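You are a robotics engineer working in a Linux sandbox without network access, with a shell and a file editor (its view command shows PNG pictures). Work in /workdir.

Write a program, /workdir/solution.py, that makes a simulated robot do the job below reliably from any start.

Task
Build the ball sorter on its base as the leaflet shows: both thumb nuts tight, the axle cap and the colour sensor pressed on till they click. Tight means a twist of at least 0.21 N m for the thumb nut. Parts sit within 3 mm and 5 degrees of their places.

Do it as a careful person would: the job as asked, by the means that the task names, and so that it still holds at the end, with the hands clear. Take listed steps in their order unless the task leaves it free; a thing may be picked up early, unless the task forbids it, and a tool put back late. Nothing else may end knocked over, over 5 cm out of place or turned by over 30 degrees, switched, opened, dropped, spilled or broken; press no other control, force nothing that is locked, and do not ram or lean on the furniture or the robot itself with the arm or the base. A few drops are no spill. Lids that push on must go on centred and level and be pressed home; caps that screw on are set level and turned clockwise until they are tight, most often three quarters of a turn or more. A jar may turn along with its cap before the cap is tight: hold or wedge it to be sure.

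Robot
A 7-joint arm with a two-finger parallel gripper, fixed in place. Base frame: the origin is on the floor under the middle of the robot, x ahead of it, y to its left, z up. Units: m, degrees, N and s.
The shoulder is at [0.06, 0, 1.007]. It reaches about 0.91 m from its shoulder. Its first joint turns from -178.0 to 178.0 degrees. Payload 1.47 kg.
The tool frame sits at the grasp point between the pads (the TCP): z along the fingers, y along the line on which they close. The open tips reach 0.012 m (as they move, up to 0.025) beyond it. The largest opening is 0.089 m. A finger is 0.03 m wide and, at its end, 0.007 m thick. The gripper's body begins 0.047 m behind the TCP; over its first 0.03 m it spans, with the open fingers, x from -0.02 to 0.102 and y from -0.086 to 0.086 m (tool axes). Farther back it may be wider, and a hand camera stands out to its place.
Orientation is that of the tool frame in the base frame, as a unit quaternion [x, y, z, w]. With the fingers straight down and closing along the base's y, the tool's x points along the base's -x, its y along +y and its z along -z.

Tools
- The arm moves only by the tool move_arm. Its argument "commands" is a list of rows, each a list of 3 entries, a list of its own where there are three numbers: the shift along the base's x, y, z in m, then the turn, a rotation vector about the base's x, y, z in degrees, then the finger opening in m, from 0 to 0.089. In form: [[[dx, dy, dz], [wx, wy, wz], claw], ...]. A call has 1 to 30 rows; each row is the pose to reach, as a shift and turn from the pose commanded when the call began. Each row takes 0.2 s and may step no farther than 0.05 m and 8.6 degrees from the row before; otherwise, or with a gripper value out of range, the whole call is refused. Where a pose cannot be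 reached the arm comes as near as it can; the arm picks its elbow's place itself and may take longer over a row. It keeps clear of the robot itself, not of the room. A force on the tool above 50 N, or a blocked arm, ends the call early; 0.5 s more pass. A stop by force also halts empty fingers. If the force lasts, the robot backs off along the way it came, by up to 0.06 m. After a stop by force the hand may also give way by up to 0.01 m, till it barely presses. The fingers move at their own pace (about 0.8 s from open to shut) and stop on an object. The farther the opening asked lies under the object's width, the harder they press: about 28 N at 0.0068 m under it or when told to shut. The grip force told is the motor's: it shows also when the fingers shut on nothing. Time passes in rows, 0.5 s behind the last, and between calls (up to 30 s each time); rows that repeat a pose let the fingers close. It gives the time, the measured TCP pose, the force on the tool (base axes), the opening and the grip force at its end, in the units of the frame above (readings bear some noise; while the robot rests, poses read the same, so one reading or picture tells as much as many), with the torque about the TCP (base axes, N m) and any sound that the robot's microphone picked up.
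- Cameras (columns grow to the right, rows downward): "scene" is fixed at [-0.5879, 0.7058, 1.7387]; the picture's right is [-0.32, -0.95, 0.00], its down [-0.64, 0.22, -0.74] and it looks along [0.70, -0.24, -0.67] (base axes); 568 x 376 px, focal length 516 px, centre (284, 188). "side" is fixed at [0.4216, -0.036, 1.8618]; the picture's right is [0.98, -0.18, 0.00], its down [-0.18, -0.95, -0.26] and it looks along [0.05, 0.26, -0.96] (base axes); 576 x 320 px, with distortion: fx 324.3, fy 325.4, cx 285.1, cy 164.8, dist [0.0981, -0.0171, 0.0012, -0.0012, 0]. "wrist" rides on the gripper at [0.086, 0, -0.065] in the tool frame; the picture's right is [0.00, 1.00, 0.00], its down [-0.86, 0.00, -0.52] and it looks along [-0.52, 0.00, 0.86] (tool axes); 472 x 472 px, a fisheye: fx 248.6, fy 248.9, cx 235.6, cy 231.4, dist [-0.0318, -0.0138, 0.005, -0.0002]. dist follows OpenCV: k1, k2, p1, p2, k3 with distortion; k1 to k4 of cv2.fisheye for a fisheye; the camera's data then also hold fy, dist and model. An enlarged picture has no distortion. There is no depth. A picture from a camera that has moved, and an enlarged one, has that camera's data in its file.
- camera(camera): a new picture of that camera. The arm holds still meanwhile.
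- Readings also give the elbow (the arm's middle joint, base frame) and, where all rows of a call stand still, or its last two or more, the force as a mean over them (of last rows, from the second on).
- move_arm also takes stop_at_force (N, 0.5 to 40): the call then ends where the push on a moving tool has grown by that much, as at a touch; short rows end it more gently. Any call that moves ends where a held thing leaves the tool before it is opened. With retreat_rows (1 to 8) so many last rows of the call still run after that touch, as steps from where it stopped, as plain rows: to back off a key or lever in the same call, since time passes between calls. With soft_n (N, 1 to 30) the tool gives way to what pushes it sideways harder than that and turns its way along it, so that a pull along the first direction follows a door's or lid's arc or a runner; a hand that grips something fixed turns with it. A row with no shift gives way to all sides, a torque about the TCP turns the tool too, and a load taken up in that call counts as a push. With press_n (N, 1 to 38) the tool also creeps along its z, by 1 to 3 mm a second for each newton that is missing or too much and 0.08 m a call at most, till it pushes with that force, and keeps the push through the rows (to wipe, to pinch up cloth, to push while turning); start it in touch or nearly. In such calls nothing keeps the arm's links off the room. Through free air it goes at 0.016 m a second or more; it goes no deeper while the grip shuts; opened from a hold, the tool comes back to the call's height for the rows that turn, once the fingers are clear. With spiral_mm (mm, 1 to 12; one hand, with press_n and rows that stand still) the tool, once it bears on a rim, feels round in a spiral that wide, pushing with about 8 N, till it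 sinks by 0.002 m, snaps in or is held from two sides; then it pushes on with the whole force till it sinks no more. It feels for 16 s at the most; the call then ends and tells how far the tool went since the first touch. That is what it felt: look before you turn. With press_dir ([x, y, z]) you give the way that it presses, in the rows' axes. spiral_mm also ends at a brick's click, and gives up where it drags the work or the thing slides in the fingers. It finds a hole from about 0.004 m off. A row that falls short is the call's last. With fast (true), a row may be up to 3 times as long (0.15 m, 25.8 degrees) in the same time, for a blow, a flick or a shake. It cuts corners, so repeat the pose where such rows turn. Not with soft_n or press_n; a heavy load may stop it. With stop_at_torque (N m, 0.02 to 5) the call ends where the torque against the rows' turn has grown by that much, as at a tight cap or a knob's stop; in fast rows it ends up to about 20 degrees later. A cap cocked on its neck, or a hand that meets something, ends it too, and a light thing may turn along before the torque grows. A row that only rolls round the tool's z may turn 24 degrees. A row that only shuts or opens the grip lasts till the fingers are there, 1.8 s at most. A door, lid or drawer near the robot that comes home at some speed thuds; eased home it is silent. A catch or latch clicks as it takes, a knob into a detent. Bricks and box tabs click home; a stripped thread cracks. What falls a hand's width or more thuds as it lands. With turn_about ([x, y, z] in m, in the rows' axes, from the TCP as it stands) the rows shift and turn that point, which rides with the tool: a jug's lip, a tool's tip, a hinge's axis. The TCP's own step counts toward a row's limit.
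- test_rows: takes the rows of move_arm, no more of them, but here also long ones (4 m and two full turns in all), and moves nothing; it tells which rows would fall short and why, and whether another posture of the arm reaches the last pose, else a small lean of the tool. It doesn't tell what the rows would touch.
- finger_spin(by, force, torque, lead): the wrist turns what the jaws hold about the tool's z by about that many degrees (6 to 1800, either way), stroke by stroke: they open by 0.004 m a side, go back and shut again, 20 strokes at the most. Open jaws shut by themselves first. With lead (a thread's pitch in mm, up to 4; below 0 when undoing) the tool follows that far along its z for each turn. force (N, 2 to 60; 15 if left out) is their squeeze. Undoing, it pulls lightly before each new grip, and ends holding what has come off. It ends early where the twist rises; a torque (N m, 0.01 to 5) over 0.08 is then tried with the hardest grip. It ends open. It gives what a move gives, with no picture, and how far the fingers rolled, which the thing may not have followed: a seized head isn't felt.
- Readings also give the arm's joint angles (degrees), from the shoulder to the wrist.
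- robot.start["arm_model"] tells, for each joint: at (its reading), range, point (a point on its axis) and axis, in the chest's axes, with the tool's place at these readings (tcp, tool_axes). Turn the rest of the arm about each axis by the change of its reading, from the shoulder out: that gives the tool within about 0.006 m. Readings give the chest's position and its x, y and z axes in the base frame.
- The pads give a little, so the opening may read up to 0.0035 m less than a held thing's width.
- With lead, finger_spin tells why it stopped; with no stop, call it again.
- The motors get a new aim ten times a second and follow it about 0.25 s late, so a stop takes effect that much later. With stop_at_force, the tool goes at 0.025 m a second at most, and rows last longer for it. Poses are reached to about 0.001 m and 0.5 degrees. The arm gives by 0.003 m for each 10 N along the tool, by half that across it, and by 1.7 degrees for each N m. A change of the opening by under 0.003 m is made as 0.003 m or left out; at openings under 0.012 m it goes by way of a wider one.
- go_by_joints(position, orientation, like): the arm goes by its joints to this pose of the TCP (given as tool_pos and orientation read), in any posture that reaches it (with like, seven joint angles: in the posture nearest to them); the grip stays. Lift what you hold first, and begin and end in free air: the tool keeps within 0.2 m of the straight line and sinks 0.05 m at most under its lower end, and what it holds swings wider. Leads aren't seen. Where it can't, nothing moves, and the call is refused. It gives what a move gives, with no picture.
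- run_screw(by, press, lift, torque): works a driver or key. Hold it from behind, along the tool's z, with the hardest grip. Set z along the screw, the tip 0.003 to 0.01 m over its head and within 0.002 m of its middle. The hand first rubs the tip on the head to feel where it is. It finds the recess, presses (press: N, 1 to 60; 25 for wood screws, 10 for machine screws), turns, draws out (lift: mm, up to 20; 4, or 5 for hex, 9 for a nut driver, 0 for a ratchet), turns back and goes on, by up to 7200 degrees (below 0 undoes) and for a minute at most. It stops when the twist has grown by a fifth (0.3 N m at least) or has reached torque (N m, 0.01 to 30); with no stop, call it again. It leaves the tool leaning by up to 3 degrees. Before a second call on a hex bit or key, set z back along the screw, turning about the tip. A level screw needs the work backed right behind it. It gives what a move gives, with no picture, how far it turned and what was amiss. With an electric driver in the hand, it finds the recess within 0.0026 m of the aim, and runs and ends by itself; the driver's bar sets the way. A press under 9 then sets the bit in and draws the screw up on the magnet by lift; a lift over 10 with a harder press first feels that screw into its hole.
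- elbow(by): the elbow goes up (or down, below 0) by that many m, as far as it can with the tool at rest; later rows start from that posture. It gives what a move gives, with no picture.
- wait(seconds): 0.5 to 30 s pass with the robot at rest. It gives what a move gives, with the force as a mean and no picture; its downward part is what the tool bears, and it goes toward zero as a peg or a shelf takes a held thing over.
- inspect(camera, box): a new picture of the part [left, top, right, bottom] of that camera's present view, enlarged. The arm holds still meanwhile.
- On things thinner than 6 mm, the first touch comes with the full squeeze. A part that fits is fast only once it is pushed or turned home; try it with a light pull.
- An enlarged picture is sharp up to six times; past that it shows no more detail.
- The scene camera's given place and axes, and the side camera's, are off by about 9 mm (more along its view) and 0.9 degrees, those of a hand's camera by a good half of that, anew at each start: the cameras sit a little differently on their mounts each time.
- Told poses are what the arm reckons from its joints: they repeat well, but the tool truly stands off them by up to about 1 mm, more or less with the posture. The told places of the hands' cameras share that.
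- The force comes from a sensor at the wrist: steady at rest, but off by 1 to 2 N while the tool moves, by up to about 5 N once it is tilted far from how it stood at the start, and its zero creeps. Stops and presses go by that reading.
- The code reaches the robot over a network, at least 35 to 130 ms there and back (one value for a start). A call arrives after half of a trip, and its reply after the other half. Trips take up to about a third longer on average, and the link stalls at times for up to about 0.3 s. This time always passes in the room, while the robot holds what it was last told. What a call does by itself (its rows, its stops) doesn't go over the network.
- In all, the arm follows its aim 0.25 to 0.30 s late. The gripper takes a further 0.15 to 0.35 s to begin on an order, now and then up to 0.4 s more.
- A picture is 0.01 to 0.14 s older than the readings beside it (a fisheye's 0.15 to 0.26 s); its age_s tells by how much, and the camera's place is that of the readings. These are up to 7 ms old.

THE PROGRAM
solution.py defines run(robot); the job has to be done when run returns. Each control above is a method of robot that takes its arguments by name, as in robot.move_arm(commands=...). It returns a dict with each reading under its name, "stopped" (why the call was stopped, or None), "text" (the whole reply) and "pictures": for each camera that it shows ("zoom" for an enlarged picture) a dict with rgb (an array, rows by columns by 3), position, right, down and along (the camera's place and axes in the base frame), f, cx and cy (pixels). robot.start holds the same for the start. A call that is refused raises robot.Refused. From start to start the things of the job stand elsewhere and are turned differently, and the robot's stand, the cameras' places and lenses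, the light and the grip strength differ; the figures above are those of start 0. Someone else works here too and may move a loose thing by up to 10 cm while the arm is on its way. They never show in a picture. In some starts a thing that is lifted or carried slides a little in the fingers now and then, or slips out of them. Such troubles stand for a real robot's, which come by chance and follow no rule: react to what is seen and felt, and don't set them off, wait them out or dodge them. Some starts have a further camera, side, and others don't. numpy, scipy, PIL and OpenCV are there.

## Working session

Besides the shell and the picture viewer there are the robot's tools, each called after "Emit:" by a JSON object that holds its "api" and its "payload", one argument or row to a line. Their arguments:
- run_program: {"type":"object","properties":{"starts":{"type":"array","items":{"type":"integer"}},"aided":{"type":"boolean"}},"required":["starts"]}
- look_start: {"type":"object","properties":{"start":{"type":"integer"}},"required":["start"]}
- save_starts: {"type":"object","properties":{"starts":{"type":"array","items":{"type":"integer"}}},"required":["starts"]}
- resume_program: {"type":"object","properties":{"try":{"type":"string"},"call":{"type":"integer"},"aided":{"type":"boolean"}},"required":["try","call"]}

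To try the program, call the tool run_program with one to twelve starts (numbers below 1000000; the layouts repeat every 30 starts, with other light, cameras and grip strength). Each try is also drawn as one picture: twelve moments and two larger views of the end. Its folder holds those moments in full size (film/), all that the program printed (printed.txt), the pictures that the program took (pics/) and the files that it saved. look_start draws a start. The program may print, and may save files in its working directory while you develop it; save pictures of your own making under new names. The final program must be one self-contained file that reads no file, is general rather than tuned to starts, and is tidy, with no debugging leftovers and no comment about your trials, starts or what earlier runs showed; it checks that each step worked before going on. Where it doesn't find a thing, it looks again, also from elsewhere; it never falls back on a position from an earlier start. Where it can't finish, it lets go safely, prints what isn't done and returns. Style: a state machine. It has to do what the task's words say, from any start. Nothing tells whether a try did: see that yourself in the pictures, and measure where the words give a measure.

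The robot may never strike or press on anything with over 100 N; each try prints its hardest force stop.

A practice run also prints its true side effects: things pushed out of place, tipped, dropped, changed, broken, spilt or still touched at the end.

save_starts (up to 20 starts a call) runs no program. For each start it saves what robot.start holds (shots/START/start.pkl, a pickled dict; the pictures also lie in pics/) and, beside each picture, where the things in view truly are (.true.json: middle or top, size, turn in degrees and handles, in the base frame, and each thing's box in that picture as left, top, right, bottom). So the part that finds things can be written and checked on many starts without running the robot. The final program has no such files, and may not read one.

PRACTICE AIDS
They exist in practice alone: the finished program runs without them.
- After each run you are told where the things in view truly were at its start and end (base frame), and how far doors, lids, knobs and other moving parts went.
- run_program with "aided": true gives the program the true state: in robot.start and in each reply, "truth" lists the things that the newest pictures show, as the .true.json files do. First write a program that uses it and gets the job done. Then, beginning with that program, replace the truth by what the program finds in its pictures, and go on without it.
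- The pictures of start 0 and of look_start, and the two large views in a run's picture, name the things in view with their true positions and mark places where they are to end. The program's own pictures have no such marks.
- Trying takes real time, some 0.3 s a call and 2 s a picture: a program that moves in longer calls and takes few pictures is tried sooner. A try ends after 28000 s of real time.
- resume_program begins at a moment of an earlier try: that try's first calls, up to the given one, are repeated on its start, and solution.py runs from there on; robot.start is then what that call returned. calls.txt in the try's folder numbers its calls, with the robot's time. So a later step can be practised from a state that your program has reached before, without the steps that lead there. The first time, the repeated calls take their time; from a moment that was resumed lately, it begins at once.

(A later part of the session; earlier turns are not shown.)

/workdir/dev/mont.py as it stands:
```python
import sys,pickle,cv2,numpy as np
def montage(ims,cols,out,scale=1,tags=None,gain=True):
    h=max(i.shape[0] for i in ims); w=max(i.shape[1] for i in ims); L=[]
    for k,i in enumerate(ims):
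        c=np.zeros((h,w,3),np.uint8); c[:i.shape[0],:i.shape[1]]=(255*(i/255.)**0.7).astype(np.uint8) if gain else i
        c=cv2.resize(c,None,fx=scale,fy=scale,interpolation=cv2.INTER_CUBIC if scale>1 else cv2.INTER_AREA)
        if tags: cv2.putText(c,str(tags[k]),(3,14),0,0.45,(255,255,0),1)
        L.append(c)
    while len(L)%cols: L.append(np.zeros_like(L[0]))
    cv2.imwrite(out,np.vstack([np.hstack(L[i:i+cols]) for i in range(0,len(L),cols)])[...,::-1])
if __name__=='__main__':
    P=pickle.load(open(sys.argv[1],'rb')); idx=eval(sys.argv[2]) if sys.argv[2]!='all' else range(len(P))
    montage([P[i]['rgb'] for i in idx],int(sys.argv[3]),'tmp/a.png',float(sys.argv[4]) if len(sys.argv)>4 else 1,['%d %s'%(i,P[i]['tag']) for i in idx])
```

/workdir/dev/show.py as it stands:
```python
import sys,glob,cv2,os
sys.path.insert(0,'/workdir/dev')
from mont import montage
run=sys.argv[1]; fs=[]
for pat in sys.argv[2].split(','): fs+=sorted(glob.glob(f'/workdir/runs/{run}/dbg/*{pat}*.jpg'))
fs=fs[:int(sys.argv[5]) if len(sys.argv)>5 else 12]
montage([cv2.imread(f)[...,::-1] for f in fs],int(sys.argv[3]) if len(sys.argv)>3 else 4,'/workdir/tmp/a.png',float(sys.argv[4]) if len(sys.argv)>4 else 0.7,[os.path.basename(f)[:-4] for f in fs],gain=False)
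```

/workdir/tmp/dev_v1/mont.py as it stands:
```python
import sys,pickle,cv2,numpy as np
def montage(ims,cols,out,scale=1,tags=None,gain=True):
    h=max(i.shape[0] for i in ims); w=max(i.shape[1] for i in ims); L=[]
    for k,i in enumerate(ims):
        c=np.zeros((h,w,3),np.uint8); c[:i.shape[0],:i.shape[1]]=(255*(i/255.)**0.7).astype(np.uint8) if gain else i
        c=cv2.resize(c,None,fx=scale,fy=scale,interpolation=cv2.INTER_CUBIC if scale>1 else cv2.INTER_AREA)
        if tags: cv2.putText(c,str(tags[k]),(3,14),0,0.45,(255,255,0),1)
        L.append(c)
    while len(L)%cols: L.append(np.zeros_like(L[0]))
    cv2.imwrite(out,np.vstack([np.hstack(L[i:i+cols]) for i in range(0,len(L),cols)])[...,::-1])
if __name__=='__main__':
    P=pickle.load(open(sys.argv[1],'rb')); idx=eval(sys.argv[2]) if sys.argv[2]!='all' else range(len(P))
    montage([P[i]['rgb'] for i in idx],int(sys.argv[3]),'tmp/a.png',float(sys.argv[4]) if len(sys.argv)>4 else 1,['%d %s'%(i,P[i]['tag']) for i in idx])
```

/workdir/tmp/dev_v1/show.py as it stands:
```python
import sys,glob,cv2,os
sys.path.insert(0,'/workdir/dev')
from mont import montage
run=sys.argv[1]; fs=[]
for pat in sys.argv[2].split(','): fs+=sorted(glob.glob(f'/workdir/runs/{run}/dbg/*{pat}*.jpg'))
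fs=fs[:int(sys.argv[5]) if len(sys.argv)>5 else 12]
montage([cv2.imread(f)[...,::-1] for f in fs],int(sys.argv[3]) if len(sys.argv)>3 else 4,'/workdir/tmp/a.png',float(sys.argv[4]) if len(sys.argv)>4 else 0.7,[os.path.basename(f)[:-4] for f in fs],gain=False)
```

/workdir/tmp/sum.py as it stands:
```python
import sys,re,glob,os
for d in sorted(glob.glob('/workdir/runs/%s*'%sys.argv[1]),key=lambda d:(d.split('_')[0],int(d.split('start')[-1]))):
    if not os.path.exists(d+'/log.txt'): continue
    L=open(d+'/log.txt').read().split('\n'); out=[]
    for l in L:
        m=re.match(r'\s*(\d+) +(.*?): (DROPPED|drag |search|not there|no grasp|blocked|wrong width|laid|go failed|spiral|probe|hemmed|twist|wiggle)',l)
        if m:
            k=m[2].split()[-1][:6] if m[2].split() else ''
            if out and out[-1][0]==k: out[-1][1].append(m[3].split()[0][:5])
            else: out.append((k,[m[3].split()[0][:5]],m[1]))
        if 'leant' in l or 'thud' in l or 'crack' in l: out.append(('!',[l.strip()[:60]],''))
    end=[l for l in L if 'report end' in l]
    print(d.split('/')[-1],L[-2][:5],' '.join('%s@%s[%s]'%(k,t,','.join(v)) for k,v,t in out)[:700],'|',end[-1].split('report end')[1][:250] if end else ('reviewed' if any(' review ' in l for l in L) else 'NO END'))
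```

Emit:
{"api": "run_program", "payload": {
  "starts": [41,42,43,44,47,50,51,57,60,61,66,69]
}}

```text
start 41: the program ran to its end; ended at 1431 s after 562 calls; force stops 0; side effects: none; picture: runs/040_start41/film.png
truly, at the start (base frame, m): motor middle [0.282, 0.342, 0.763], turned -79.0 degrees; small gear middle [0.406, 0.181, 0.75], turned -28.0 degrees; large gear middle [0.192, 0.589, 0.761], turned -21.0 degrees; chute middle [0.361, 0.75, 0.769], turned 30.0 degrees; catch cup middle [0.714, -0.066, 0.754], turned -161.0 degrees; chute middle [0.296, 0.278, 0.769], turned -131.0 degrees; catch cup middle [0.809, -0.052, 0.754], turned -101.0 degrees; chute middle [0.326, 0.448, 0.769], turned -173.0 degrees; catch cup middle [0.658, 0.0, 0.754], turned 9.0 degrees; pillar middle [0.269, 0.485, 0.771], turned -107.0 degrees; pillar middle [0.4, 0.499, 0.771], turned 177.0 degrees; deck plate middle [0.848, 0.205, 0.765], turned -41.0 degrees; pocket disc middle [0.495, 0.545, 0.754], turned -46.0 degrees; feed tube middle [0.664, 0.093, 0.763], turned -141.0 degrees; hopper middle [0.406, 0.629, 0.761], turned -152.0 degrees; sensor bracket middle [0.28, 0.592, 0.76], turned 142.0 degrees
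truly, at the end (base frame, m): motor middle [0.585, 0.344, 0.775], turned -135.0 degrees; small gear middle [0.585, 0.344, 0.791], turned -11.0 degrees; large gear middle [0.556, 0.315, 0.802], turned -64.0 degrees; chute middle [0.487, 0.32, 0.781], turned 175.0 degrees; catch cup middle [0.43, 0.326, 0.766], turned -151.0 degrees; chute middle [0.508, 0.267, 0.781], turned -135.0 degrees; catch cup middle [0.466, 0.226, 0.766], turned -60.0 degrees; chute middle [0.561, 0.248, 0.781], turned -85.0 degrees; catch cup middle [0.566, 0.191, 0.766], turned 91.0 degrees; pillar middle [0.485, 0.384, 0.783], turned -122.0 degrees; pillar middle [0.625, 0.245, 0.783], turned 146.0 degrees; deck plate middle [0.561, 0.322, 0.825], turned -45.0 degrees; pocket disc middle [0.555, 0.315, 0.837], turned -55.0 degrees; feed tube middle [0.564, 0.372, 0.845], turned -100.0 degrees; hopper middle [0.562, 0.356, 0.877], turned -177.0 degrees; sensor bracket middle [0.626, 0.328, 0.842], turned -170.0 degrees

start 42: the program ran to its end; ended at 1745 s after 667 calls; force stops 0; side effects: none; picture: runs/040_start42/film.png
truly, at the start (base frame, m): motor middle [0.268, 0.362, 0.763], turned -46.0 degrees; small gear middle [0.203, 0.324, 0.75], turned 70.0 degrees; large gear middle [0.226, 0.49, 0.761], turned -45.0 degrees; chute middle [0.349, 0.406, 0.769], turned 153.0 degrees; catch cup middle [0.665, -0.002, 0.754], turned 132.0 degrees; chute middle [0.231, 0.613, 0.769], turned -168.0 degrees; catch cup middle [0.391, 0.117, 0.754], turned 60.0 degrees; chute middle [0.268, 0.275, 0.769], turned -129.0 degrees; catch cup middle [0.55, 0.024, 0.754], turned 14.0 degrees; pillar middle [0.117, 0.598, 0.771], turned 29.0 degrees; pillar middle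 [0.189, 0.421, 0.771], turned 61.0 degrees; deck plate middle [0.749, 0.097, 0.765], turned -49.0 degrees; pocket disc middle [0.42, 0.496, 0.754], turned -45.0 degrees; feed tube middle [0.465, 0.045, 0.763], turned 90.0 degrees; hopper middle [0.452, 0.643, 0.761], turned -84.0 degrees; sensor bracket middle [0.511, 0.463, 0.76], turned -104.0 degrees
truly, at the end (base frame, m): motor middle [0.55, 0.309, 0.775], turned -45.0 degrees; small gear middle [0.55, 0.309, 0.791], turned 48.0 degrees; large gear middle [0.519, 0.28, 0.802], turned -80.0 degrees; chute middle [0.452, 0.286, 0.781], turned 175.0 degrees; catch cup middle [0.395, 0.291, 0.766], turned 142.0 degrees; chute middle [0.472, 0.232, 0.781], turned -135.0 degrees; catch cup middle [0.432, 0.191, 0.766], turned 75.0 degrees; chute middle [0.526, 0.213, 0.781], turned -85.0 degrees; catch cup middle [0.531, 0.155, 0.766], turned 95.0 degrees; pillar middle [0.589, 0.211, 0.783], turned -74.0 degrees; pillar middle [0.45, 0.348, 0.783], turned 31.0 degrees; deck plate middle [0.526, 0.287, 0.825], turned -45.0 degrees; pocket disc middle [0.519, 0.279, 0.837], turned 35.0 degrees; feed tube middle [0.529, 0.337, 0.845], turned -100.0 degrees; hopper middle [0.526, 0.32, 0.877], turned -100.0 degrees; sensor bracket middle [0.591, 0.293, 0.842], turned -171.0 degrees

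start 43: the program ran to its end; ended at 1329 s after 535 calls; force stops 0; side effects: none; picture: runs/040_start43/film.png
truly, at the start (base frame, m): motor middle [0.347, 0.101, 0.763], turned 90.0 degrees; small gear middle [0.414, 0.359, 0.75], turned -18.0 degrees; large gear middle [0.325, 0.173, 0.761], turned 150.0 degrees; chute middle [0.379, 0.46, 0.769], turned 99.0 degrees; catch cup middle [0.415, -0.512, 0.754], turned 97.0 degrees; chute middle [0.463, 0.254, 0.769], turned 96.0 degrees; catch cup middle [0.473, -0.258, 0.754], turned 7.0 degrees; chute middle [0.546, 0.265, 0.769], turned 71.0 degrees; catch cup middle [0.386, -0.387, 0.754], turned -111.0 degrees; pillar middle [0.414, 0.151, 0.771], turned 84.0 degrees; pillar middle [0.333, 0.362, 0.771], turned -25.0 degrees; deck plate middle [0.597, -0.411, 0.765], turned 3.0 degrees; pocket disc middle [0.586, 0.15, 0.754], turned -85.0 degrees; feed tube middle [0.397, -0.271, 0.763], turned -157.0 degrees; hopper middle [0.675, -0.021, 0.761], turned -111.0 degrees; sensor bracket middle [0.629, -0.209, 0.76], turned -173.0 degrees
truly, at the end (base frame, m): motor middle [0.557, -0.069, 0.775], turned 90.0 degrees; small gear middle [0.557, -0.069, 0.791], turned -72.0 degrees; large gear middle [0.514, -0.07, 0.802], turned 63.0 degrees; chute middle [0.471, -0.018, 0.781], turned 130.0 degrees; catch cup middle [0.434, 0.025, 0.766], turned 130.0 degrees; chute middle [0.447, -0.07, 0.781], turned -179.0 degrees; catch cup middle [0.39, -0.071, 0.766], turned 23.0 degrees; chute middle [0.471, -0.122, 0.781], turned -130.0 degrees; catch cup middle [0.435, -0.166, 0.766], turned -31.0 degrees; pillar middle [0.514, 0.028, 0.783], turned 53.0 degrees; pillar middle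 [0.514, -0.168, 0.783], turned -100.0 degrees; deck plate middle [0.524, -0.07, 0.825], turned -90.0 degrees; pocket disc middle [0.514, -0.07, 0.837], turned -100.0 degrees; feed tube middle [0.561, -0.037, 0.845], turned -145.0 degrees; hopper middle [0.548, -0.047, 0.877], turned -75.0 degrees; sensor bracket middle [0.574, -0.112, 0.842], turned 145.0 degrees

start 44: the program ran to its end; ended at 1432 s after 580 calls; force stops 0; side effects: none; picture: runs/040_start44/film.png
truly, at the start (base frame, m): motor middle [0.323, 0.2, 0.763], turned 24.0 degrees; small gear middle [0.607, 0.38, 0.75], turned 118.0 degrees; large gear middle [0.488, 0.24, 0.761], turned 113.0 degrees; chute middle [0.391, 0.353, 0.769], turned -94.0 degrees; catch cup middle [0.441, -0.494, 0.754], turned 155.0 degrees; chute middle [0.599, 0.193, 0.769], turned -167.0 degrees; catch cup middle [0.448, -0.413, 0.754], turned 72.0 degrees; chute middle [0.301, 0.033, 0.769], turned 79.0 degrees; catch cup middle [0.352, -0.34, 0.754], turned -40.0 degrees; pillar middle [0.3, 0.369, 0.771], turned 170.0 degrees; pillar middle [0.426, 0.501, 0.771], turned 115.0 degrees; deck plate middle [0.656, -0.363, 0.762], turned 18.0 degrees; pocket disc middle [0.76, 0.332, 0.754], turned -153.0 degrees; feed tube middle [0.47, -0.2, 0.763], turned -42.0 degrees; hopper middle [0.477, 0.332, 0.761], turned 174.0 degrees; sensor bracket middle [0.626, 0.041, 0.76], turned -113.0 degrees
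truly, at the end (base frame, m): motor middle [0.558, -0.02, 0.775], turned 0.0 degrees; small gear middle [0.558, -0.02, 0.791], turned 79.0 degrees; large gear middle [0.515, -0.02, 0.802], turned 87.0 degrees; chute middle [0.471, 0.032, 0.781], turned 130.0 degrees; catch cup middle [0.435, 0.076, 0.766], turned 164.0 degrees; chute middle [0.448, -0.02, 0.781], turned 180.0 degrees; catch cup middle [0.391, -0.02, 0.766], turned 117.0 degrees; chute middle [0.472, -0.072, 0.781], turned -130.0 degrees; catch cup middle [0.435, -0.116, 0.766], turned 40.0 degrees; pillar middle [0.515, 0.077, 0.783], turned 124.0 degrees; pillar middle [0.515, -0.118, 0.783], turned 39.0 degrees; deck plate middle [0.525, -0.02, 0.825], turned -90.0 degrees; pocket disc middle [0.515, -0.02, 0.837], turned 170.0 degrees; feed tube middle [0.562, 0.014, 0.845], turned -145.0 degrees; hopper middle [0.549, 0.004, 0.877], turned 136.0 degrees; sensor bracket middle [0.575, -0.061, 0.842], turned 145.0 degrees

start 47: the program ran to its end; ended at 1398 s after 528 calls; force stops 0; side effects: none; picture: runs/040_start47/film.png
truly, at the start (base frame, m): motor middle [0.302, 0.283, 0.763], turned 164.0 degrees; small gear middle [0.321, 0.512, 0.75], turned -100.0 degrees; large gear middle [0.162, 0.404, 0.761], turned 75.0 degrees; chute middle [0.242, 0.743, 0.769], turned 38.0 degrees; catch cup middle [0.636, 0.146, 0.754], turned -40.0 degrees; chute middle [0.503, 0.546, 0.769], turned 41.0 degrees; catch cup middle [0.359, 0.171, 0.754], turned 180.0 degrees; chute middle [0.05, 0.551, 0.769], turned 96.0 degrees; catch cup middle [0.663, 0.04, 0.754], turned -164.0 degrees; pillar middle [0.409, 0.477, 0.771], turned -73.0 degrees; pillar middle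 [0.282, 0.441, 0.771], turned 11.0 degrees; deck plate middle [0.884, 0.179, 0.763], turned 33.0 degrees; pocket disc middle [0.403, 0.6, 0.754], turned 135.0 degrees; feed tube middle [0.695, -0.07, 0.763], turned -154.0 degrees; hopper middle [0.373, 0.771, 0.761], turned 110.0 degrees; sensor bracket middle [0.578, 0.458, 0.76], turned -67.0 degrees
truly, at the end (base frame, m): motor middle [0.55, 0.381, 0.775], turned 135.0 degrees; small gear middle [0.55, 0.381, 0.791], turned -131.0 degrees; large gear middle [0.52, 0.35, 0.802], turned 26.0 degrees; chute middle [0.452, 0.356, 0.781], turned 175.0 degrees; catch cup middle [0.396, 0.361, 0.766], turned -45.0 degrees; chute middle [0.472, 0.302, 0.781], turned -135.0 degrees; catch cup middle [0.432, 0.261, 0.766], turned -180.0 degrees; chute middle [0.525, 0.283, 0.781], turned -85.0 degrees; catch cup middle [0.531, 0.226, 0.766], turned -84.0 degrees; pillar middle [0.589, 0.281, 0.783], turned -103.0 degrees; pillar middle [0.451, 0.42, 0.783], turned -3.0 degrees; deck plate middle [0.526, 0.357, 0.825], turned -45.0 degrees; pocket disc middle [0.52, 0.35, 0.837], turned 125.0 degrees; feed tube middle [0.529, 0.407, 0.845], turned -100.0 degrees; hopper middle [0.526, 0.391, 0.877], turned 56.0 degrees; sensor bracket middle [0.591, 0.363, 0.842], turned -170.0 degrees

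start 50: the program ran to its end; ended at 1572 s after 602 calls; force stops 0; side effects: none; picture: runs/040_start50/film.png
truly, at the start (base frame, m): motor middle [0.106, 0.643, 0.763], turned -105.0 degrees; small gear middle [0.11, 0.499, 0.75], turned -23.0 degrees; large gear middle [0.202, 0.442, 0.761], turned -56.0 degrees; chute middle [0.283, 0.396, 0.769], turned -29.0 degrees; catch cup middle [0.734, -0.1, 0.754], turned 135.0 degrees; chute middle [0.295, 0.492, 0.769], turned 25.0 degrees; catch cup middle [0.653, -0.068, 0.754], turned -64.0 degrees; chute middle [0.146, 0.576, 0.769], turned 6.0 degrees; catch cup middle [0.601, 0.085, 0.754], turned 178.0 degrees; pillar middle [0.054, 0.594, 0.771], turned 28.0 degrees; pillar middle [0.26, 0.63, 0.771], turned 94.0 degrees; deck plate middle [0.752, 0.187, 0.765], turned -52.0 degrees; pocket disc middle [0.39, 0.667, 0.754], turned 134.0 degrees; feed tube middle [0.55, -0.012, 0.763], turned 58.0 degrees; hopper middle [0.258, 0.739, 0.761], turned -34.0 degrees; sensor bracket middle [0.578, 0.382, 0.76], turned 39.0 degrees
truly, at the end (base frame, m): motor middle [0.513, 0.346, 0.775], turned -134.0 degrees; small gear middle [0.513, 0.346, 0.791], turned -73.0 degrees; large gear middle [0.483, 0.315, 0.802], turned -103.0 degrees; chute middle [0.415, 0.321, 0.781], turned 176.0 degrees; catch cup middle [0.358, 0.325, 0.766], turned 160.0 degrees; chute middle [0.436, 0.267, 0.781], turned -134.0 degrees; catch cup middle [0.396, 0.226, 0.766], turned -35.0 degrees; chute middle [0.49, 0.248, 0.781], turned -84.0 degrees; catch cup middle [0.495, 0.191, 0.766], turned -116.0 degrees; pillar middle [0.413, 0.384, 0.783], turned -25.0 degrees; pillar middle [0.553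, 0.247, 0.783], turned 49.0 degrees; deck plate middle [0.49, 0.322, 0.825], turned -44.0 degrees; pocket disc middle [0.483, 0.315, 0.837], turned 125.0 degrees; feed tube middle [0.492, 0.372, 0.845], turned -99.0 degrees; hopper middle [0.49, 0.355, 0.877], turned -72.0 degrees; sensor bracket middle [0.555, 0.329, 0.842], turned -169.0 degrees

start 51: the program ran to its end; ended at 1357 s after 528 calls; force stops 0; side effects: none; picture: runs/040_start51/film.png
truly, at the start (base frame, m): motor middle [0.212, 0.498, 0.763], turned 95.0 degrees; small gear middle [0.153, 0.68, 0.75], turned -12.0 degrees; large gear middle [0.113, 0.458, 0.761], turned -156.0 degrees; chute middle [0.156, 0.547, 0.769], turned 4.0 degrees; catch cup middle [0.412, 0.174, 0.754], turned 53.0 degrees; chute middle [0.263, 0.708, 0.769], turned 106.0 degrees; catch cup middle [0.56, 0.166, 0.754], turned -128.0 degrees; chute middle [0.285, 0.443, 0.769], turned 13.0 degrees; catch cup middle [0.537, 0.087, 0.754], turned 76.0 degrees; pillar middle [0.209, 0.383, 0.771], turned -70.0 degrees; pillar middle [0.176, 0.731, 0.771], turned -119.0 degrees; deck plate middle [0.755, 0.192, 0.765], turned -32.0 degrees; pocket disc middle [0.359, 0.568, 0.754], turned -163.0 degrees; feed tube middle [0.77, -0.034, 0.763], turned 65.0 degrees; hopper middle [0.045, 0.577, 0.761], turned 135.0 degrees; sensor bracket middle [0.487, 0.612, 0.76], turned -52.0 degrees
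truly, at the end (base frame, m): motor middle [0.514, 0.416, 0.775], turned 45.0 degrees; small gear middle [0.514, 0.416, 0.791], turned -58.0 degrees; large gear middle [0.485, 0.386, 0.802], turned 173.0 degrees; chute middle [0.417, 0.392, 0.781], turned 175.0 degrees; catch cup middle [0.36, 0.396, 0.766], turned 32.0 degrees; chute middle [0.437, 0.338, 0.781], turned -135.0 degrees; catch cup middle [0.396, 0.297, 0.766], turned -97.0 degrees; chute middle [0.491, 0.318, 0.781], turned -85.0 degrees; catch cup middle [0.496, 0.261, 0.766], turned 141.0 degrees; pillar middle [0.415, 0.455, 0.783], turned -100.0 degrees; pillar middle [0.554, 0.317, 0.783], turned -164.0 degrees; deck plate middle [0.492, 0.392, 0.825], turned -45.0 degrees; pocket disc middle [0.484, 0.386, 0.837], turned -145.0 degrees; feed tube middle [0.495, 0.443, 0.845], turned -100.0 degrees; hopper middle [0.492, 0.426, 0.877], turned 95.0 degrees; sensor bracket middle [0.556, 0.398, 0.842], turned -170.0 degrees

start 57: the program ran to its end; ended at 1368 s after 561 calls; force stops 0; side effects: none; picture: runs/040_start57/film.png
truly, at the start (base frame, m): motor middle [0.32, 0.185, 0.763], turned 121.0 degrees; small gear middle [0.374, 0.273, 0.75], turned -103.0 degrees; large gear middle [0.306, -0.068, 0.761], turned -10.0 degrees; chute middle [0.396, 0.059, 0.769], turned -110.0 degrees; catch cup middle [0.372, -0.6, 0.754], turned 133.0 degrees; chute middle [0.449, 0.164, 0.769], turned 169.0 degrees; catch cup middle [0.382, -0.397, 0.754], turned 165.0 degrees; chute middle [0.655, -0.067, 0.769], turned 29.0 degrees; catch cup middle [0.308, -0.37, 0.754], turned -65.0 degrees; pillar middle [0.317, 0.109, 0.771], turned -19.0 degrees; pillar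 middle [0.585, 0.156, 0.771], turned -102.0 degrees; deck plate middle [0.588, -0.479, 0.765], turned -76.0 degrees; pocket disc middle [0.497, 0.054, 0.754], turned -80.0 degrees; feed tube middle [0.457, -0.658, 0.763], turned 84.0 degrees; hopper middle [0.54, 0.287, 0.761], turned -2.0 degrees; sensor bracket middle [0.72, 0.027, 0.76], turned -96.0 degrees
truly, at the end (base frame, m): motor middle [0.558, -0.17, 0.775], turned 90.0 degrees; small gear middle [0.558, -0.17, 0.791], turned -162.0 degrees; large gear middle [0.515, -0.17, 0.802], turned -19.0 degrees; chute middle [0.472, -0.118, 0.781], turned 130.0 degrees; catch cup middle [0.435, -0.074, 0.766], turned 159.0 degrees; chute middle [0.448, -0.17, 0.781], turned -180.0 degrees; catch cup middle [0.391, -0.17, 0.766], turned -164.0 degrees; chute middle [0.472, -0.222, 0.781], turned -130.0 degrees; catch cup middle [0.435, -0.265, 0.766], turned -136.0 degrees; pillar middle [0.516, -0.072, 0.783], turned -63.0 degrees; pillar middle [0.516, -0.268, 0.783], turned -147.0 degrees; deck plate middle [0.526, -0.17, 0.825], turned -90.0 degrees; pocket disc middle [0.515, -0.17, 0.837], turned -100.0 degrees; feed tube middle [0.563, -0.136, 0.845], turned -145.0 degrees; hopper middle [0.55, -0.146, 0.877], turned -43.0 degrees; sensor bracket middle [0.576, -0.211, 0.842], turned 145.0 degrees

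start 60: the program ran to its end; ended at 1698 s after 604 calls; force stops 0; side effects: none; picture: runs/040_start60/film.png
truly, at the start (base frame, m): motor middle [0.515, 0.475, 0.763], turned -130.0 degrees; small gear middle [0.058, 0.597, 0.75], turned -27.0 degrees; large gear middle [0.167, 0.562, 0.761], turned 113.0 degrees; chute middle [0.103, 0.47, 0.769], turned 80.0 degrees; catch cup middle [0.514, 0.12, 0.754], turned 80.0 degrees; chute middle [0.258, 0.241, 0.769], turned 152.0 degrees; catch cup middle [0.677, 0.007, 0.754], turned 71.0 degrees; chute middle [0.237, 0.682, 0.769], turned -4.0 degrees; catch cup middle [0.569, 0.046, 0.754], turned -134.0 degrees; pillar middle [0.194, 0.363, 0.771], turned 4.0 degrees; pillar middle [0.331, 0.62, 0.771], turned -131.0 degrees; deck plate middle [0.753, 0.135, 0.765], turned -39.0 degrees; pocket disc middle [0.28, 0.492, 0.754], turned -39.0 degrees; feed tube middle [0.63, -0.081, 0.763], turned -128.0 degrees; hopper middle [0.123, 0.648, 0.761], turned -68.0 degrees; sensor bracket middle [0.386, 0.518, 0.76], turned -41.0 degrees
truly, at the end (base frame, m): motor middle [0.479, 0.381, 0.775], turned -135.0 degrees; small gear middle [0.479, 0.381, 0.791], turned -88.0 degrees; large gear middle [0.449, 0.35, 0.802], turned 84.0 degrees; chute middle [0.382, 0.356, 0.781], turned 175.0 degrees; catch cup middle [0.325, 0.361, 0.766], turned 72.0 degrees; chute middle [0.402, 0.302, 0.781], turned -135.0 degrees; catch cup middle [0.361, 0.262, 0.766], turned 116.0 degrees; chute middle [0.455, 0.282, 0.781], turned -85.0 degrees; catch cup middle [0.46, 0.225, 0.766], turned -55.0 degrees; pillar middle [0.568, 0.091, 0.752], turned 90.0 degrees; pillar middle [0.331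, 0.62, 0.771], turned -131.0 degrees; deck plate middle [0.753, 0.135, 0.765], turned -39.0 degrees; pocket disc middle [0.19, 0.485, 0.754], turned 60.0 degrees; feed tube middle [0.63, -0.081, 0.763], turned -128.0 degrees; hopper middle [0.123, 0.648, 0.761], turned -68.0 degrees; sensor bracket middle [0.005, 0.556, 0.76], turned 6.0 degrees
Stopped: no try at it succeeded
Not done: pillar, pillar, deck plate, thumb nut, thumb nut, pocket disc, axle cap, sensor bracket, colour sensor, feed tube, hopper

start 61: the program ran to its end; ended at 1484 s after 593 calls; force stops 0; side effects: none; picture: runs/040_start61/film.png
truly, at the start (base frame, m): motor middle [0.635, 0.057, 0.763], turned 108.0 degrees; small gear middle [0.373, 0.368, 0.75], turned 2.0 degrees; large gear middle [0.432, 0.305, 0.761], turned -175.0 degrees; chute middle [0.375, 0.132, 0.769], turned -40.0 degrees; catch cup middle [0.288, -0.188, 0.754], turned 46.0 degrees; chute middle [0.622, 0.409, 0.769], turned 61.0 degrees; catch cup middle [0.442, -0.254, 0.754], turned -65.0 degrees; chute middle [0.728, 0.194, 0.769], turned -176.0 degrees; catch cup middle [0.328, -0.299, 0.754], turned 29.0 degrees; pillar middle [0.695, 0.361, 0.771], turned -160.0 degrees; pillar middle [0.46, 0.186, 0.771], turned -44.0 degrees; deck plate middle [0.603, -0.399, 0.765], turned -71.0 degrees; pocket disc middle [0.571, 0.158, 0.754], turned -90.0 degrees; feed tube middle [0.353, -0.454, 0.763], turned -152.0 degrees; hopper middle [0.581, 0.317, 0.761], turned 128.0 degrees; sensor bracket middle [0.313, -0.051, 0.76], turned -151.0 degrees
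truly, at the end (base frame, m): motor middle [0.558, -0.07, 0.775], turned 90.0 degrees; small gear middle [0.558, -0.071, 0.791], turned -56.0 degrees; large gear middle [0.515, -0.07, 0.802], turned 128.0 degrees; chute middle [0.472, -0.018, 0.781], turned 130.0 degrees; catch cup middle [0.435, 0.026, 0.766], turned 56.0 degrees; chute middle [0.448, -0.07, 0.781], turned -180.0 degrees; catch cup middle [0.391, -0.07, 0.766], turned -50.0 degrees; chute middle [0.472, -0.122, 0.781], turned -130.0 degrees; catch cup middle [0.435, -0.166, 0.766], turned 110.0 degrees; pillar middle [0.515, -0.168, 0.783], turned 154.0 degrees; pillar middle [0.516, 0.028, 0.783], turned -74.0 degrees; deck plate middle [0.525, -0.07, 0.825], turned -90.0 degrees; pocket disc middle [0.515, -0.07, 0.837], turned -100.0 degrees; feed tube middle [0.563, -0.037, 0.845], turned -145.0 degrees; hopper middle [0.549, -0.046, 0.877], turned 88.0 degrees; sensor bracket middle [0.575, -0.111, 0.842], turned 145.0 degrees

start 66: the program ran to its end; ended at 1342 s after 525 calls; force stops 0; side effects: none; picture: runs/040_start66/film.png
truly, at the start (base frame, m): motor middle [0.147, 0.611, 0.763], turned 80.0 degrees; small gear middle [0.051, 0.488, 0.75], turned 12.0 degrees; large gear middle [-0.009, 0.525, 0.761], turned 127.0 degrees; chute middle [0.204, 0.311, 0.769], turned 107.0 degrees; catch cup middle [0.564, -0.04, 0.754], turned -113.0 degrees; chute middle [0.091, 0.548, 0.769], turned 2.0 degrees; catch cup middle [0.336, 0.171, 0.754], turned 150.0 degrees; chute middle [0.157, 0.368, 0.769], turned 29.0 degrees; catch cup middle [0.416, 0.118, 0.754], turned -118.0 degrees; pillar middle [-0.014, 0.617, 0.771], turned 101.0 degrees; pillar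 middle [0.138, 0.445, 0.771], turned 23.0 degrees; deck plate middle [0.551, 0.215, 0.765], turned 46.0 degrees; pocket disc middle [0.314, 0.633, 0.754], turned 16.0 degrees; feed tube middle [0.582, 0.031, 0.763], turned -40.0 degrees; hopper middle [0.163, 0.723, 0.761], turned -147.0 degrees; sensor bracket middle [0.549, 0.502, 0.76], turned -167.0 degrees
truly, at the end (base frame, m): motor middle [0.444, 0.416, 0.775], turned 45.0 degrees; small gear middle [0.444, 0.415, 0.791], turned -27.0 degrees; large gear middle [0.414, 0.386, 0.802], turned 67.0 degrees; chute middle [0.347, 0.391, 0.781], turned 175.0 degrees; catch cup middle [0.289, 0.397, 0.766], turned -102.0 degrees; chute middle [0.366, 0.338, 0.781], turned -135.0 degrees; catch cup middle [0.326, 0.297, 0.766], turned 179.0 degrees; chute middle [0.42, 0.318, 0.781], turned -85.0 degrees; catch cup middle [0.425, 0.261, 0.766], turned -53.0 degrees; pillar middle [0.483, 0.317, 0.783], turned 41.0 degrees; pillar middle [0.344, 0.454, 0.783], turned 9.0 degrees; deck plate middle [0.422, 0.393, 0.825], turned -45.0 degrees; pocket disc middle [0.414, 0.386, 0.837], turned 35.0 degrees; feed tube middle [0.425, 0.443, 0.845], turned -100.0 degrees; hopper middle [0.422, 0.427, 0.877], turned -172.0 degrees; sensor bracket middle [0.486, 0.399, 0.842], turned -171.0 degrees

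start 69: the program ran to its end; ended at 1384 s after 561 calls; force stops 0; side effects: none; picture: runs/040_start69/film.png
truly, at the start (base frame, m): motor middle [0.323, 0.443, 0.763], turned 140.0 degrees; small gear middle [0.142, 0.664, 0.75], turned -16.0 degrees; large gear middle [0.336, 0.308, 0.761], turned 70.0 degrees; chute middle [0.103, 0.597, 0.769], turned -37.0 degrees; catch cup middle [0.67, -0.02, 0.754], turned -28.0 degrees; chute middle [0.48, 0.572, 0.769], turned -85.0 degrees; catch cup middle [0.612, 0.039, 0.754], turned 149.0 degrees; chute middle [0.414, 0.528, 0.769], turned 1.0 degrees; catch cup middle [0.707, 0.277, 0.754], turned 80.0 degrees; pillar middle [0.244, 0.42, 0.771], turned 55.0 degrees; pillar middle [0.214, 0.612, 0.771], turned 21.0 degrees; deck plate middle [0.894, 0.03, 0.751], turned -178.0 degrees; pocket disc middle [0.364, 0.652, 0.754], turned 155.0 degrees; feed tube middle [0.63, 0.184, 0.763], turned -12.0 degrees; hopper middle [0.22, 0.49, 0.761], turned 119.0 degrees; sensor bracket middle [0.569, 0.566, 0.76], turned 130.0 degrees
truly, at the end (base frame, m): motor middle [0.586, 0.416, 0.775], turned 135.0 degrees; small gear middle [0.586, 0.416, 0.791], turned -57.0 degrees; large gear middle [0.555, 0.386, 0.802], turned 59.0 degrees; chute middle [0.488, 0.392, 0.781], turned 175.0 degrees; catch cup middle [0.431, 0.397, 0.766], turned -18.0 degrees; chute middle [0.507, 0.338, 0.781], turned -135.0 degrees; catch cup middle [0.466, 0.297, 0.766], turned 178.0 degrees; chute middle [0.561, 0.318, 0.781], turned -85.0 degrees; catch cup middle [0.567, 0.261, 0.766], turned 129.0 degrees; pillar middle [0.486, 0.455, 0.783], turned 40.0 degrees; pillar middle [0.625, 0.317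, 0.783], turned -23.0 degrees; deck plate middle [0.563, 0.392, 0.825], turned -45.0 degrees; pocket disc middle [0.555, 0.386, 0.837], turned 125.0 degrees; feed tube middle [0.566, 0.443, 0.845], turned -99.0 degrees; hopper middle [0.564, 0.426, 0.877], turned 80.0 degrees; sensor bracket middle [0.627, 0.398, 0.842], turned -170.0 degrees
```

```bash
cd /workdir; python3 tmp/sum.py 040 | sed -E 's/(probe,)+probe/probe+/g' | cut -c1-420; cat runs/040*/printed.txt | head
```

```text
040_start41  1425 motor@145[not] chute@415[probe] disc@1098[DROPP,searc] tube@1356[probe] | reviewed
040_start42  1740 chute@318[DROPP,searc,laid,laid] cup@722[probe] pillar@790[DROPP,searc] plate@950[wiggl] disc@1432[not] tube@1675[probe] | reviewed
040_start43  1324 cup@405[not] | reviewed
040_start44  1426 chute@279[laid,laid,laid,probe] plate@663[hemme,laid] | reviewed
040_start47  1392 nut@842[searc] tube@1323[probe] | reviewed
040_start50  1566 motor@163[probe] chute@387[probe+] pillar@540[DROPP,searc,laid] plate@801[wiggl,wiggl,spira] bracke@1370[probe+] | reviewed
040_start51  1352 motor@157[probe] chute@379[probe] plate@615[wiggl,wiggl,wiggl,wiggl] bracke@1156[probe+] tube@1246[go] | reviewed
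040_start57  1363 motor@146[not,probe] chute@316[probe+] cup@508[probe+] plate@601[hemme,laid,wiggl] nut@721[probe+] | reviewed
040_start60  1691 chute@296[probe+,laid] cup@482[probe] pillar@585[DROPP,searc,laid,laid,laid,not,DROPP,searc,no,drag,no,drag,no,drag,no,drag,no,drag,no,drag,no,drag,no,drag,no,drag,no,drag] | NO END
040_start61  1478 motor@155[probe] nut@652[DROPP,searc,laid] disc@1200[not] tube@1410[probe] | reviewed
040_start66  1338 motor@156[probe+] plate@630[wiggl,wiggl,wiggl,wiggl] bracke@1178[probe] | reviewed
040_start69  1379 @24[go] motor@159[probe] chute@291[probe+] plate@630[wiggl] nut@656[not] sensor@1209[laid] tube@1313[probe+] | reviewed
Stopped: no try at it succeeded
Not done: pillar, pillar, deck plate, thumb nut, thumb nut, pocket disc, axle cap, sensor bracket, colour sensor, feed tube, hopper
```

```bash
cd /workdir && grep "pillar" runs/040_start60/log.txt | cut -c1-200 | head -42; ls runs/040_start60/dbg | grep pillar | grep jpg | cut -c1-3,11- | sed 's/.jpg//' | tr '\n' ' ' | cut -c1-1200
```

```text
  570 pillar: at [0.195 0.363 0.771] tilt 0  [('pillar', 0.58)] 
  570 pillar: grasp pillar fit w 24 cost 1.1 lean 0 roll 5
  577 pillar: pre (0.3 0.1 0.0 | 0.0 0.0 0.0) sup 0.52 J [39.1, -5.2, 30.7, 143.9, 4.1, 40.8, -8.4]
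  585 pillar: DROPPED at [-0.131 -0.044  0.097] stopped in row 6: the held thing left the tool; the commanded pose is now the measured one
  594 pillar: search [(array([0.332, 0.448, 0.752]), 90, False, 0.43), (array([0.331, 0.619, 0.771]), 0, False, 0.51)]
  621 pillar: at [0.333 0.449 0.752] tilt 90  [('pillar', 0.51)] 
  621 pillar: grasp pocket disc move w 24 cost 1.7 lean 0 roll -0
  644 pillar: pre (0.6 -0.0 0.0 | 0.0 0.0 0.1) sup 0.69 J [36.8, 28.2, 31.7, 111.1, -20.2, 46.1, 14.1]
  659 pillar: laid pocket disc tilt 0 lean 0 (-0.6 -0.1 -0.4 | -0.1 -0.2 0.2) 
  662 pillar: unwind [19.5, 24.7, 60.2, 117.3, -27.3, 52.9, -70.4]
  692 pillar: at [0.339 0.441 0.752] tilt 90  [('pillar', 0.56)] 
  692 pillar: grasp sensor bracket move w 22 cost 1.3 lean 0 roll 80
  715 pillar: pre (-0.4 1.6 0.0 | 0.0 0.0 0.5) sup 0.66 J [47.3, 36.4, 13.1, 90.9, -9.7, 53.7, -74.4]
  728 pillar: laid sensor bracket tilt 0 lean 0 (-0.5 -0.1 0.1 | 0.2 0.0 -0.0) 
  756 pillar: at [0.339 0.442 0.752] tilt 90  [('pillar', 0.54)] 
  756 pillar: grasp pillar turn w 63 cost 8.5 lean 16 roll 66
  778 pillar: pre (0.0 0.7 0.7 | -0.0 -0.0 0.0) sup 0.78 J [43.6, 28.4, 22.6, 107.2, -30.2, 57.1, -46.6]
  794 pillar: laid pillar tilt 91 lean 4 (0.5 0.1 -0.2 | -0.1 -0.1 -0.0) 
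  821 pillar: not there
  856 pillar: at [0.555 0.12  0.752] tilt 90  [('pillar', 0.62)] 
  856 pillar: grasp pillar move w 24 cost 20.4 lean 0 roll -1
  871 pillar: pre (0.0 0.7 0.1 | -0.0 0.0 0.0) sup 0.61 J [-17.2, 23.5, 32.1, 118.6, -18.0, 42.7, 13.1]
  880 pillar: DROPPED at [ 0.304 -0.083  0.019] stopped in row 6: the held thing left the tool; the commanded pose is now the measured one
  912 pillar: search [(array([0.289, 0.307, 0.747]), 89, True, 0.38), (array([0.331, 0.619, 0.771]), 0, False, 0.51)]
  952 pillar: at [0.29  0.307 0.746] tilt 89 free [('pillar', 0.31)] 
  952 pillar: no grasp
  952 pillar: drag 13.1 (28.0 0.0 0.0 | -0.0 -0.0 0.0)
 1003 pillar: dragged (-0.4 0.5 5.6 | -0.1 -0.1 0.1) [0.7, -3.1, 5.5] None
 1028 pillar: at [0.291 0.306 0.748] tilt 90 free [('pillar', 0.34)] 
 1028 pillar: no grasp
 1028 pillar: drag 15.5 (28.0 0.0 0.0 | -0.0 -0.0 0.0)
 1079 pillar: dragged (-0.7 0.5 6.8 | -0.2 -0.1 0.2) [0.8, -2.9, 5.9] None
 1104 pillar: at [0.291 0.307 0.747] tilt 90 free [('pillar', 0.35)] 
 1104 pillar: no grasp
 1104 pillar: drag 13.4 (28.0 0.0 0.0 | -0.0 -0.0 0.0)
 1136 pillar: unwind [-21.8, -27.7, 63.1, 145.5, 39.6, 54.4, 70.0]
 1156 pillar: dragged (-16.7 0.4 6.0 | 0.0 -0.0 0.0) [-0.7, 0.7, 3.1] stopped in row 7: the force on the tool changed by as much as was asked; the commanded pose now lies on the row's line, as far alo
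 1181 pillar: at [0.291 0.306 0.747] tilt 90 free [('pillar', 0.35)] 
 1181 pillar: no grasp
 1181 pillar: drag 13.7 (28.0 0.0 0.0 | -0.0 -0.0 0.0)
 1232 pillar: dragged (-0.4 0.7 6.6 | -0.1 -0.1 0.1) [0.9, -3.2, 6.3] None
 1257 pillar: at [0.291 0.307 0.747] tilt 90 free [('pillar', 0.35)] 
060_locate 061_locate 062_pregrasp 063_search 064_search 065_locate 066_locate 067_locate 068_locate 069_pregrasp 070_locate 071_locate 072_locate 073_locate 074_pregrasp 075_locate 076_locate 077_locate 078_locate 079_pregrasp 080_locate 081_locate 082_locate 083_locate 084_locate 085_locate 086_locate 087_locate 088_pregrasp 089_search 090_search 091_hunt 092_hunt 093_hunt 094_locate 095_locate 096_locate 097_locate 098_locate 099_locate 100_locate 101_locate 102_locate 103_locate 104_locate 105_locate 106_locate 107_locate 108_locate 109_locate 110_locate 111_locate 112_locate 113_locate 114_locate 115_locate 116_locate 117_locate 118_locate 119_locate 120_locate 121_locate 122_locate 123_locate 124_locate 125_locate 126_locate 127_locate 128_locate 129_locate 130_locate 131_locate 132_locate 133_locate 
```

```bash
cd /workdir && python3 dev/show.py 040_start60 '065_*,075_*,079_*,080_*,084_*,088_*,089_*,090_*,091_*,092_*,094_*,095_*' 4 0.7 12
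```

```text
(no output)
```

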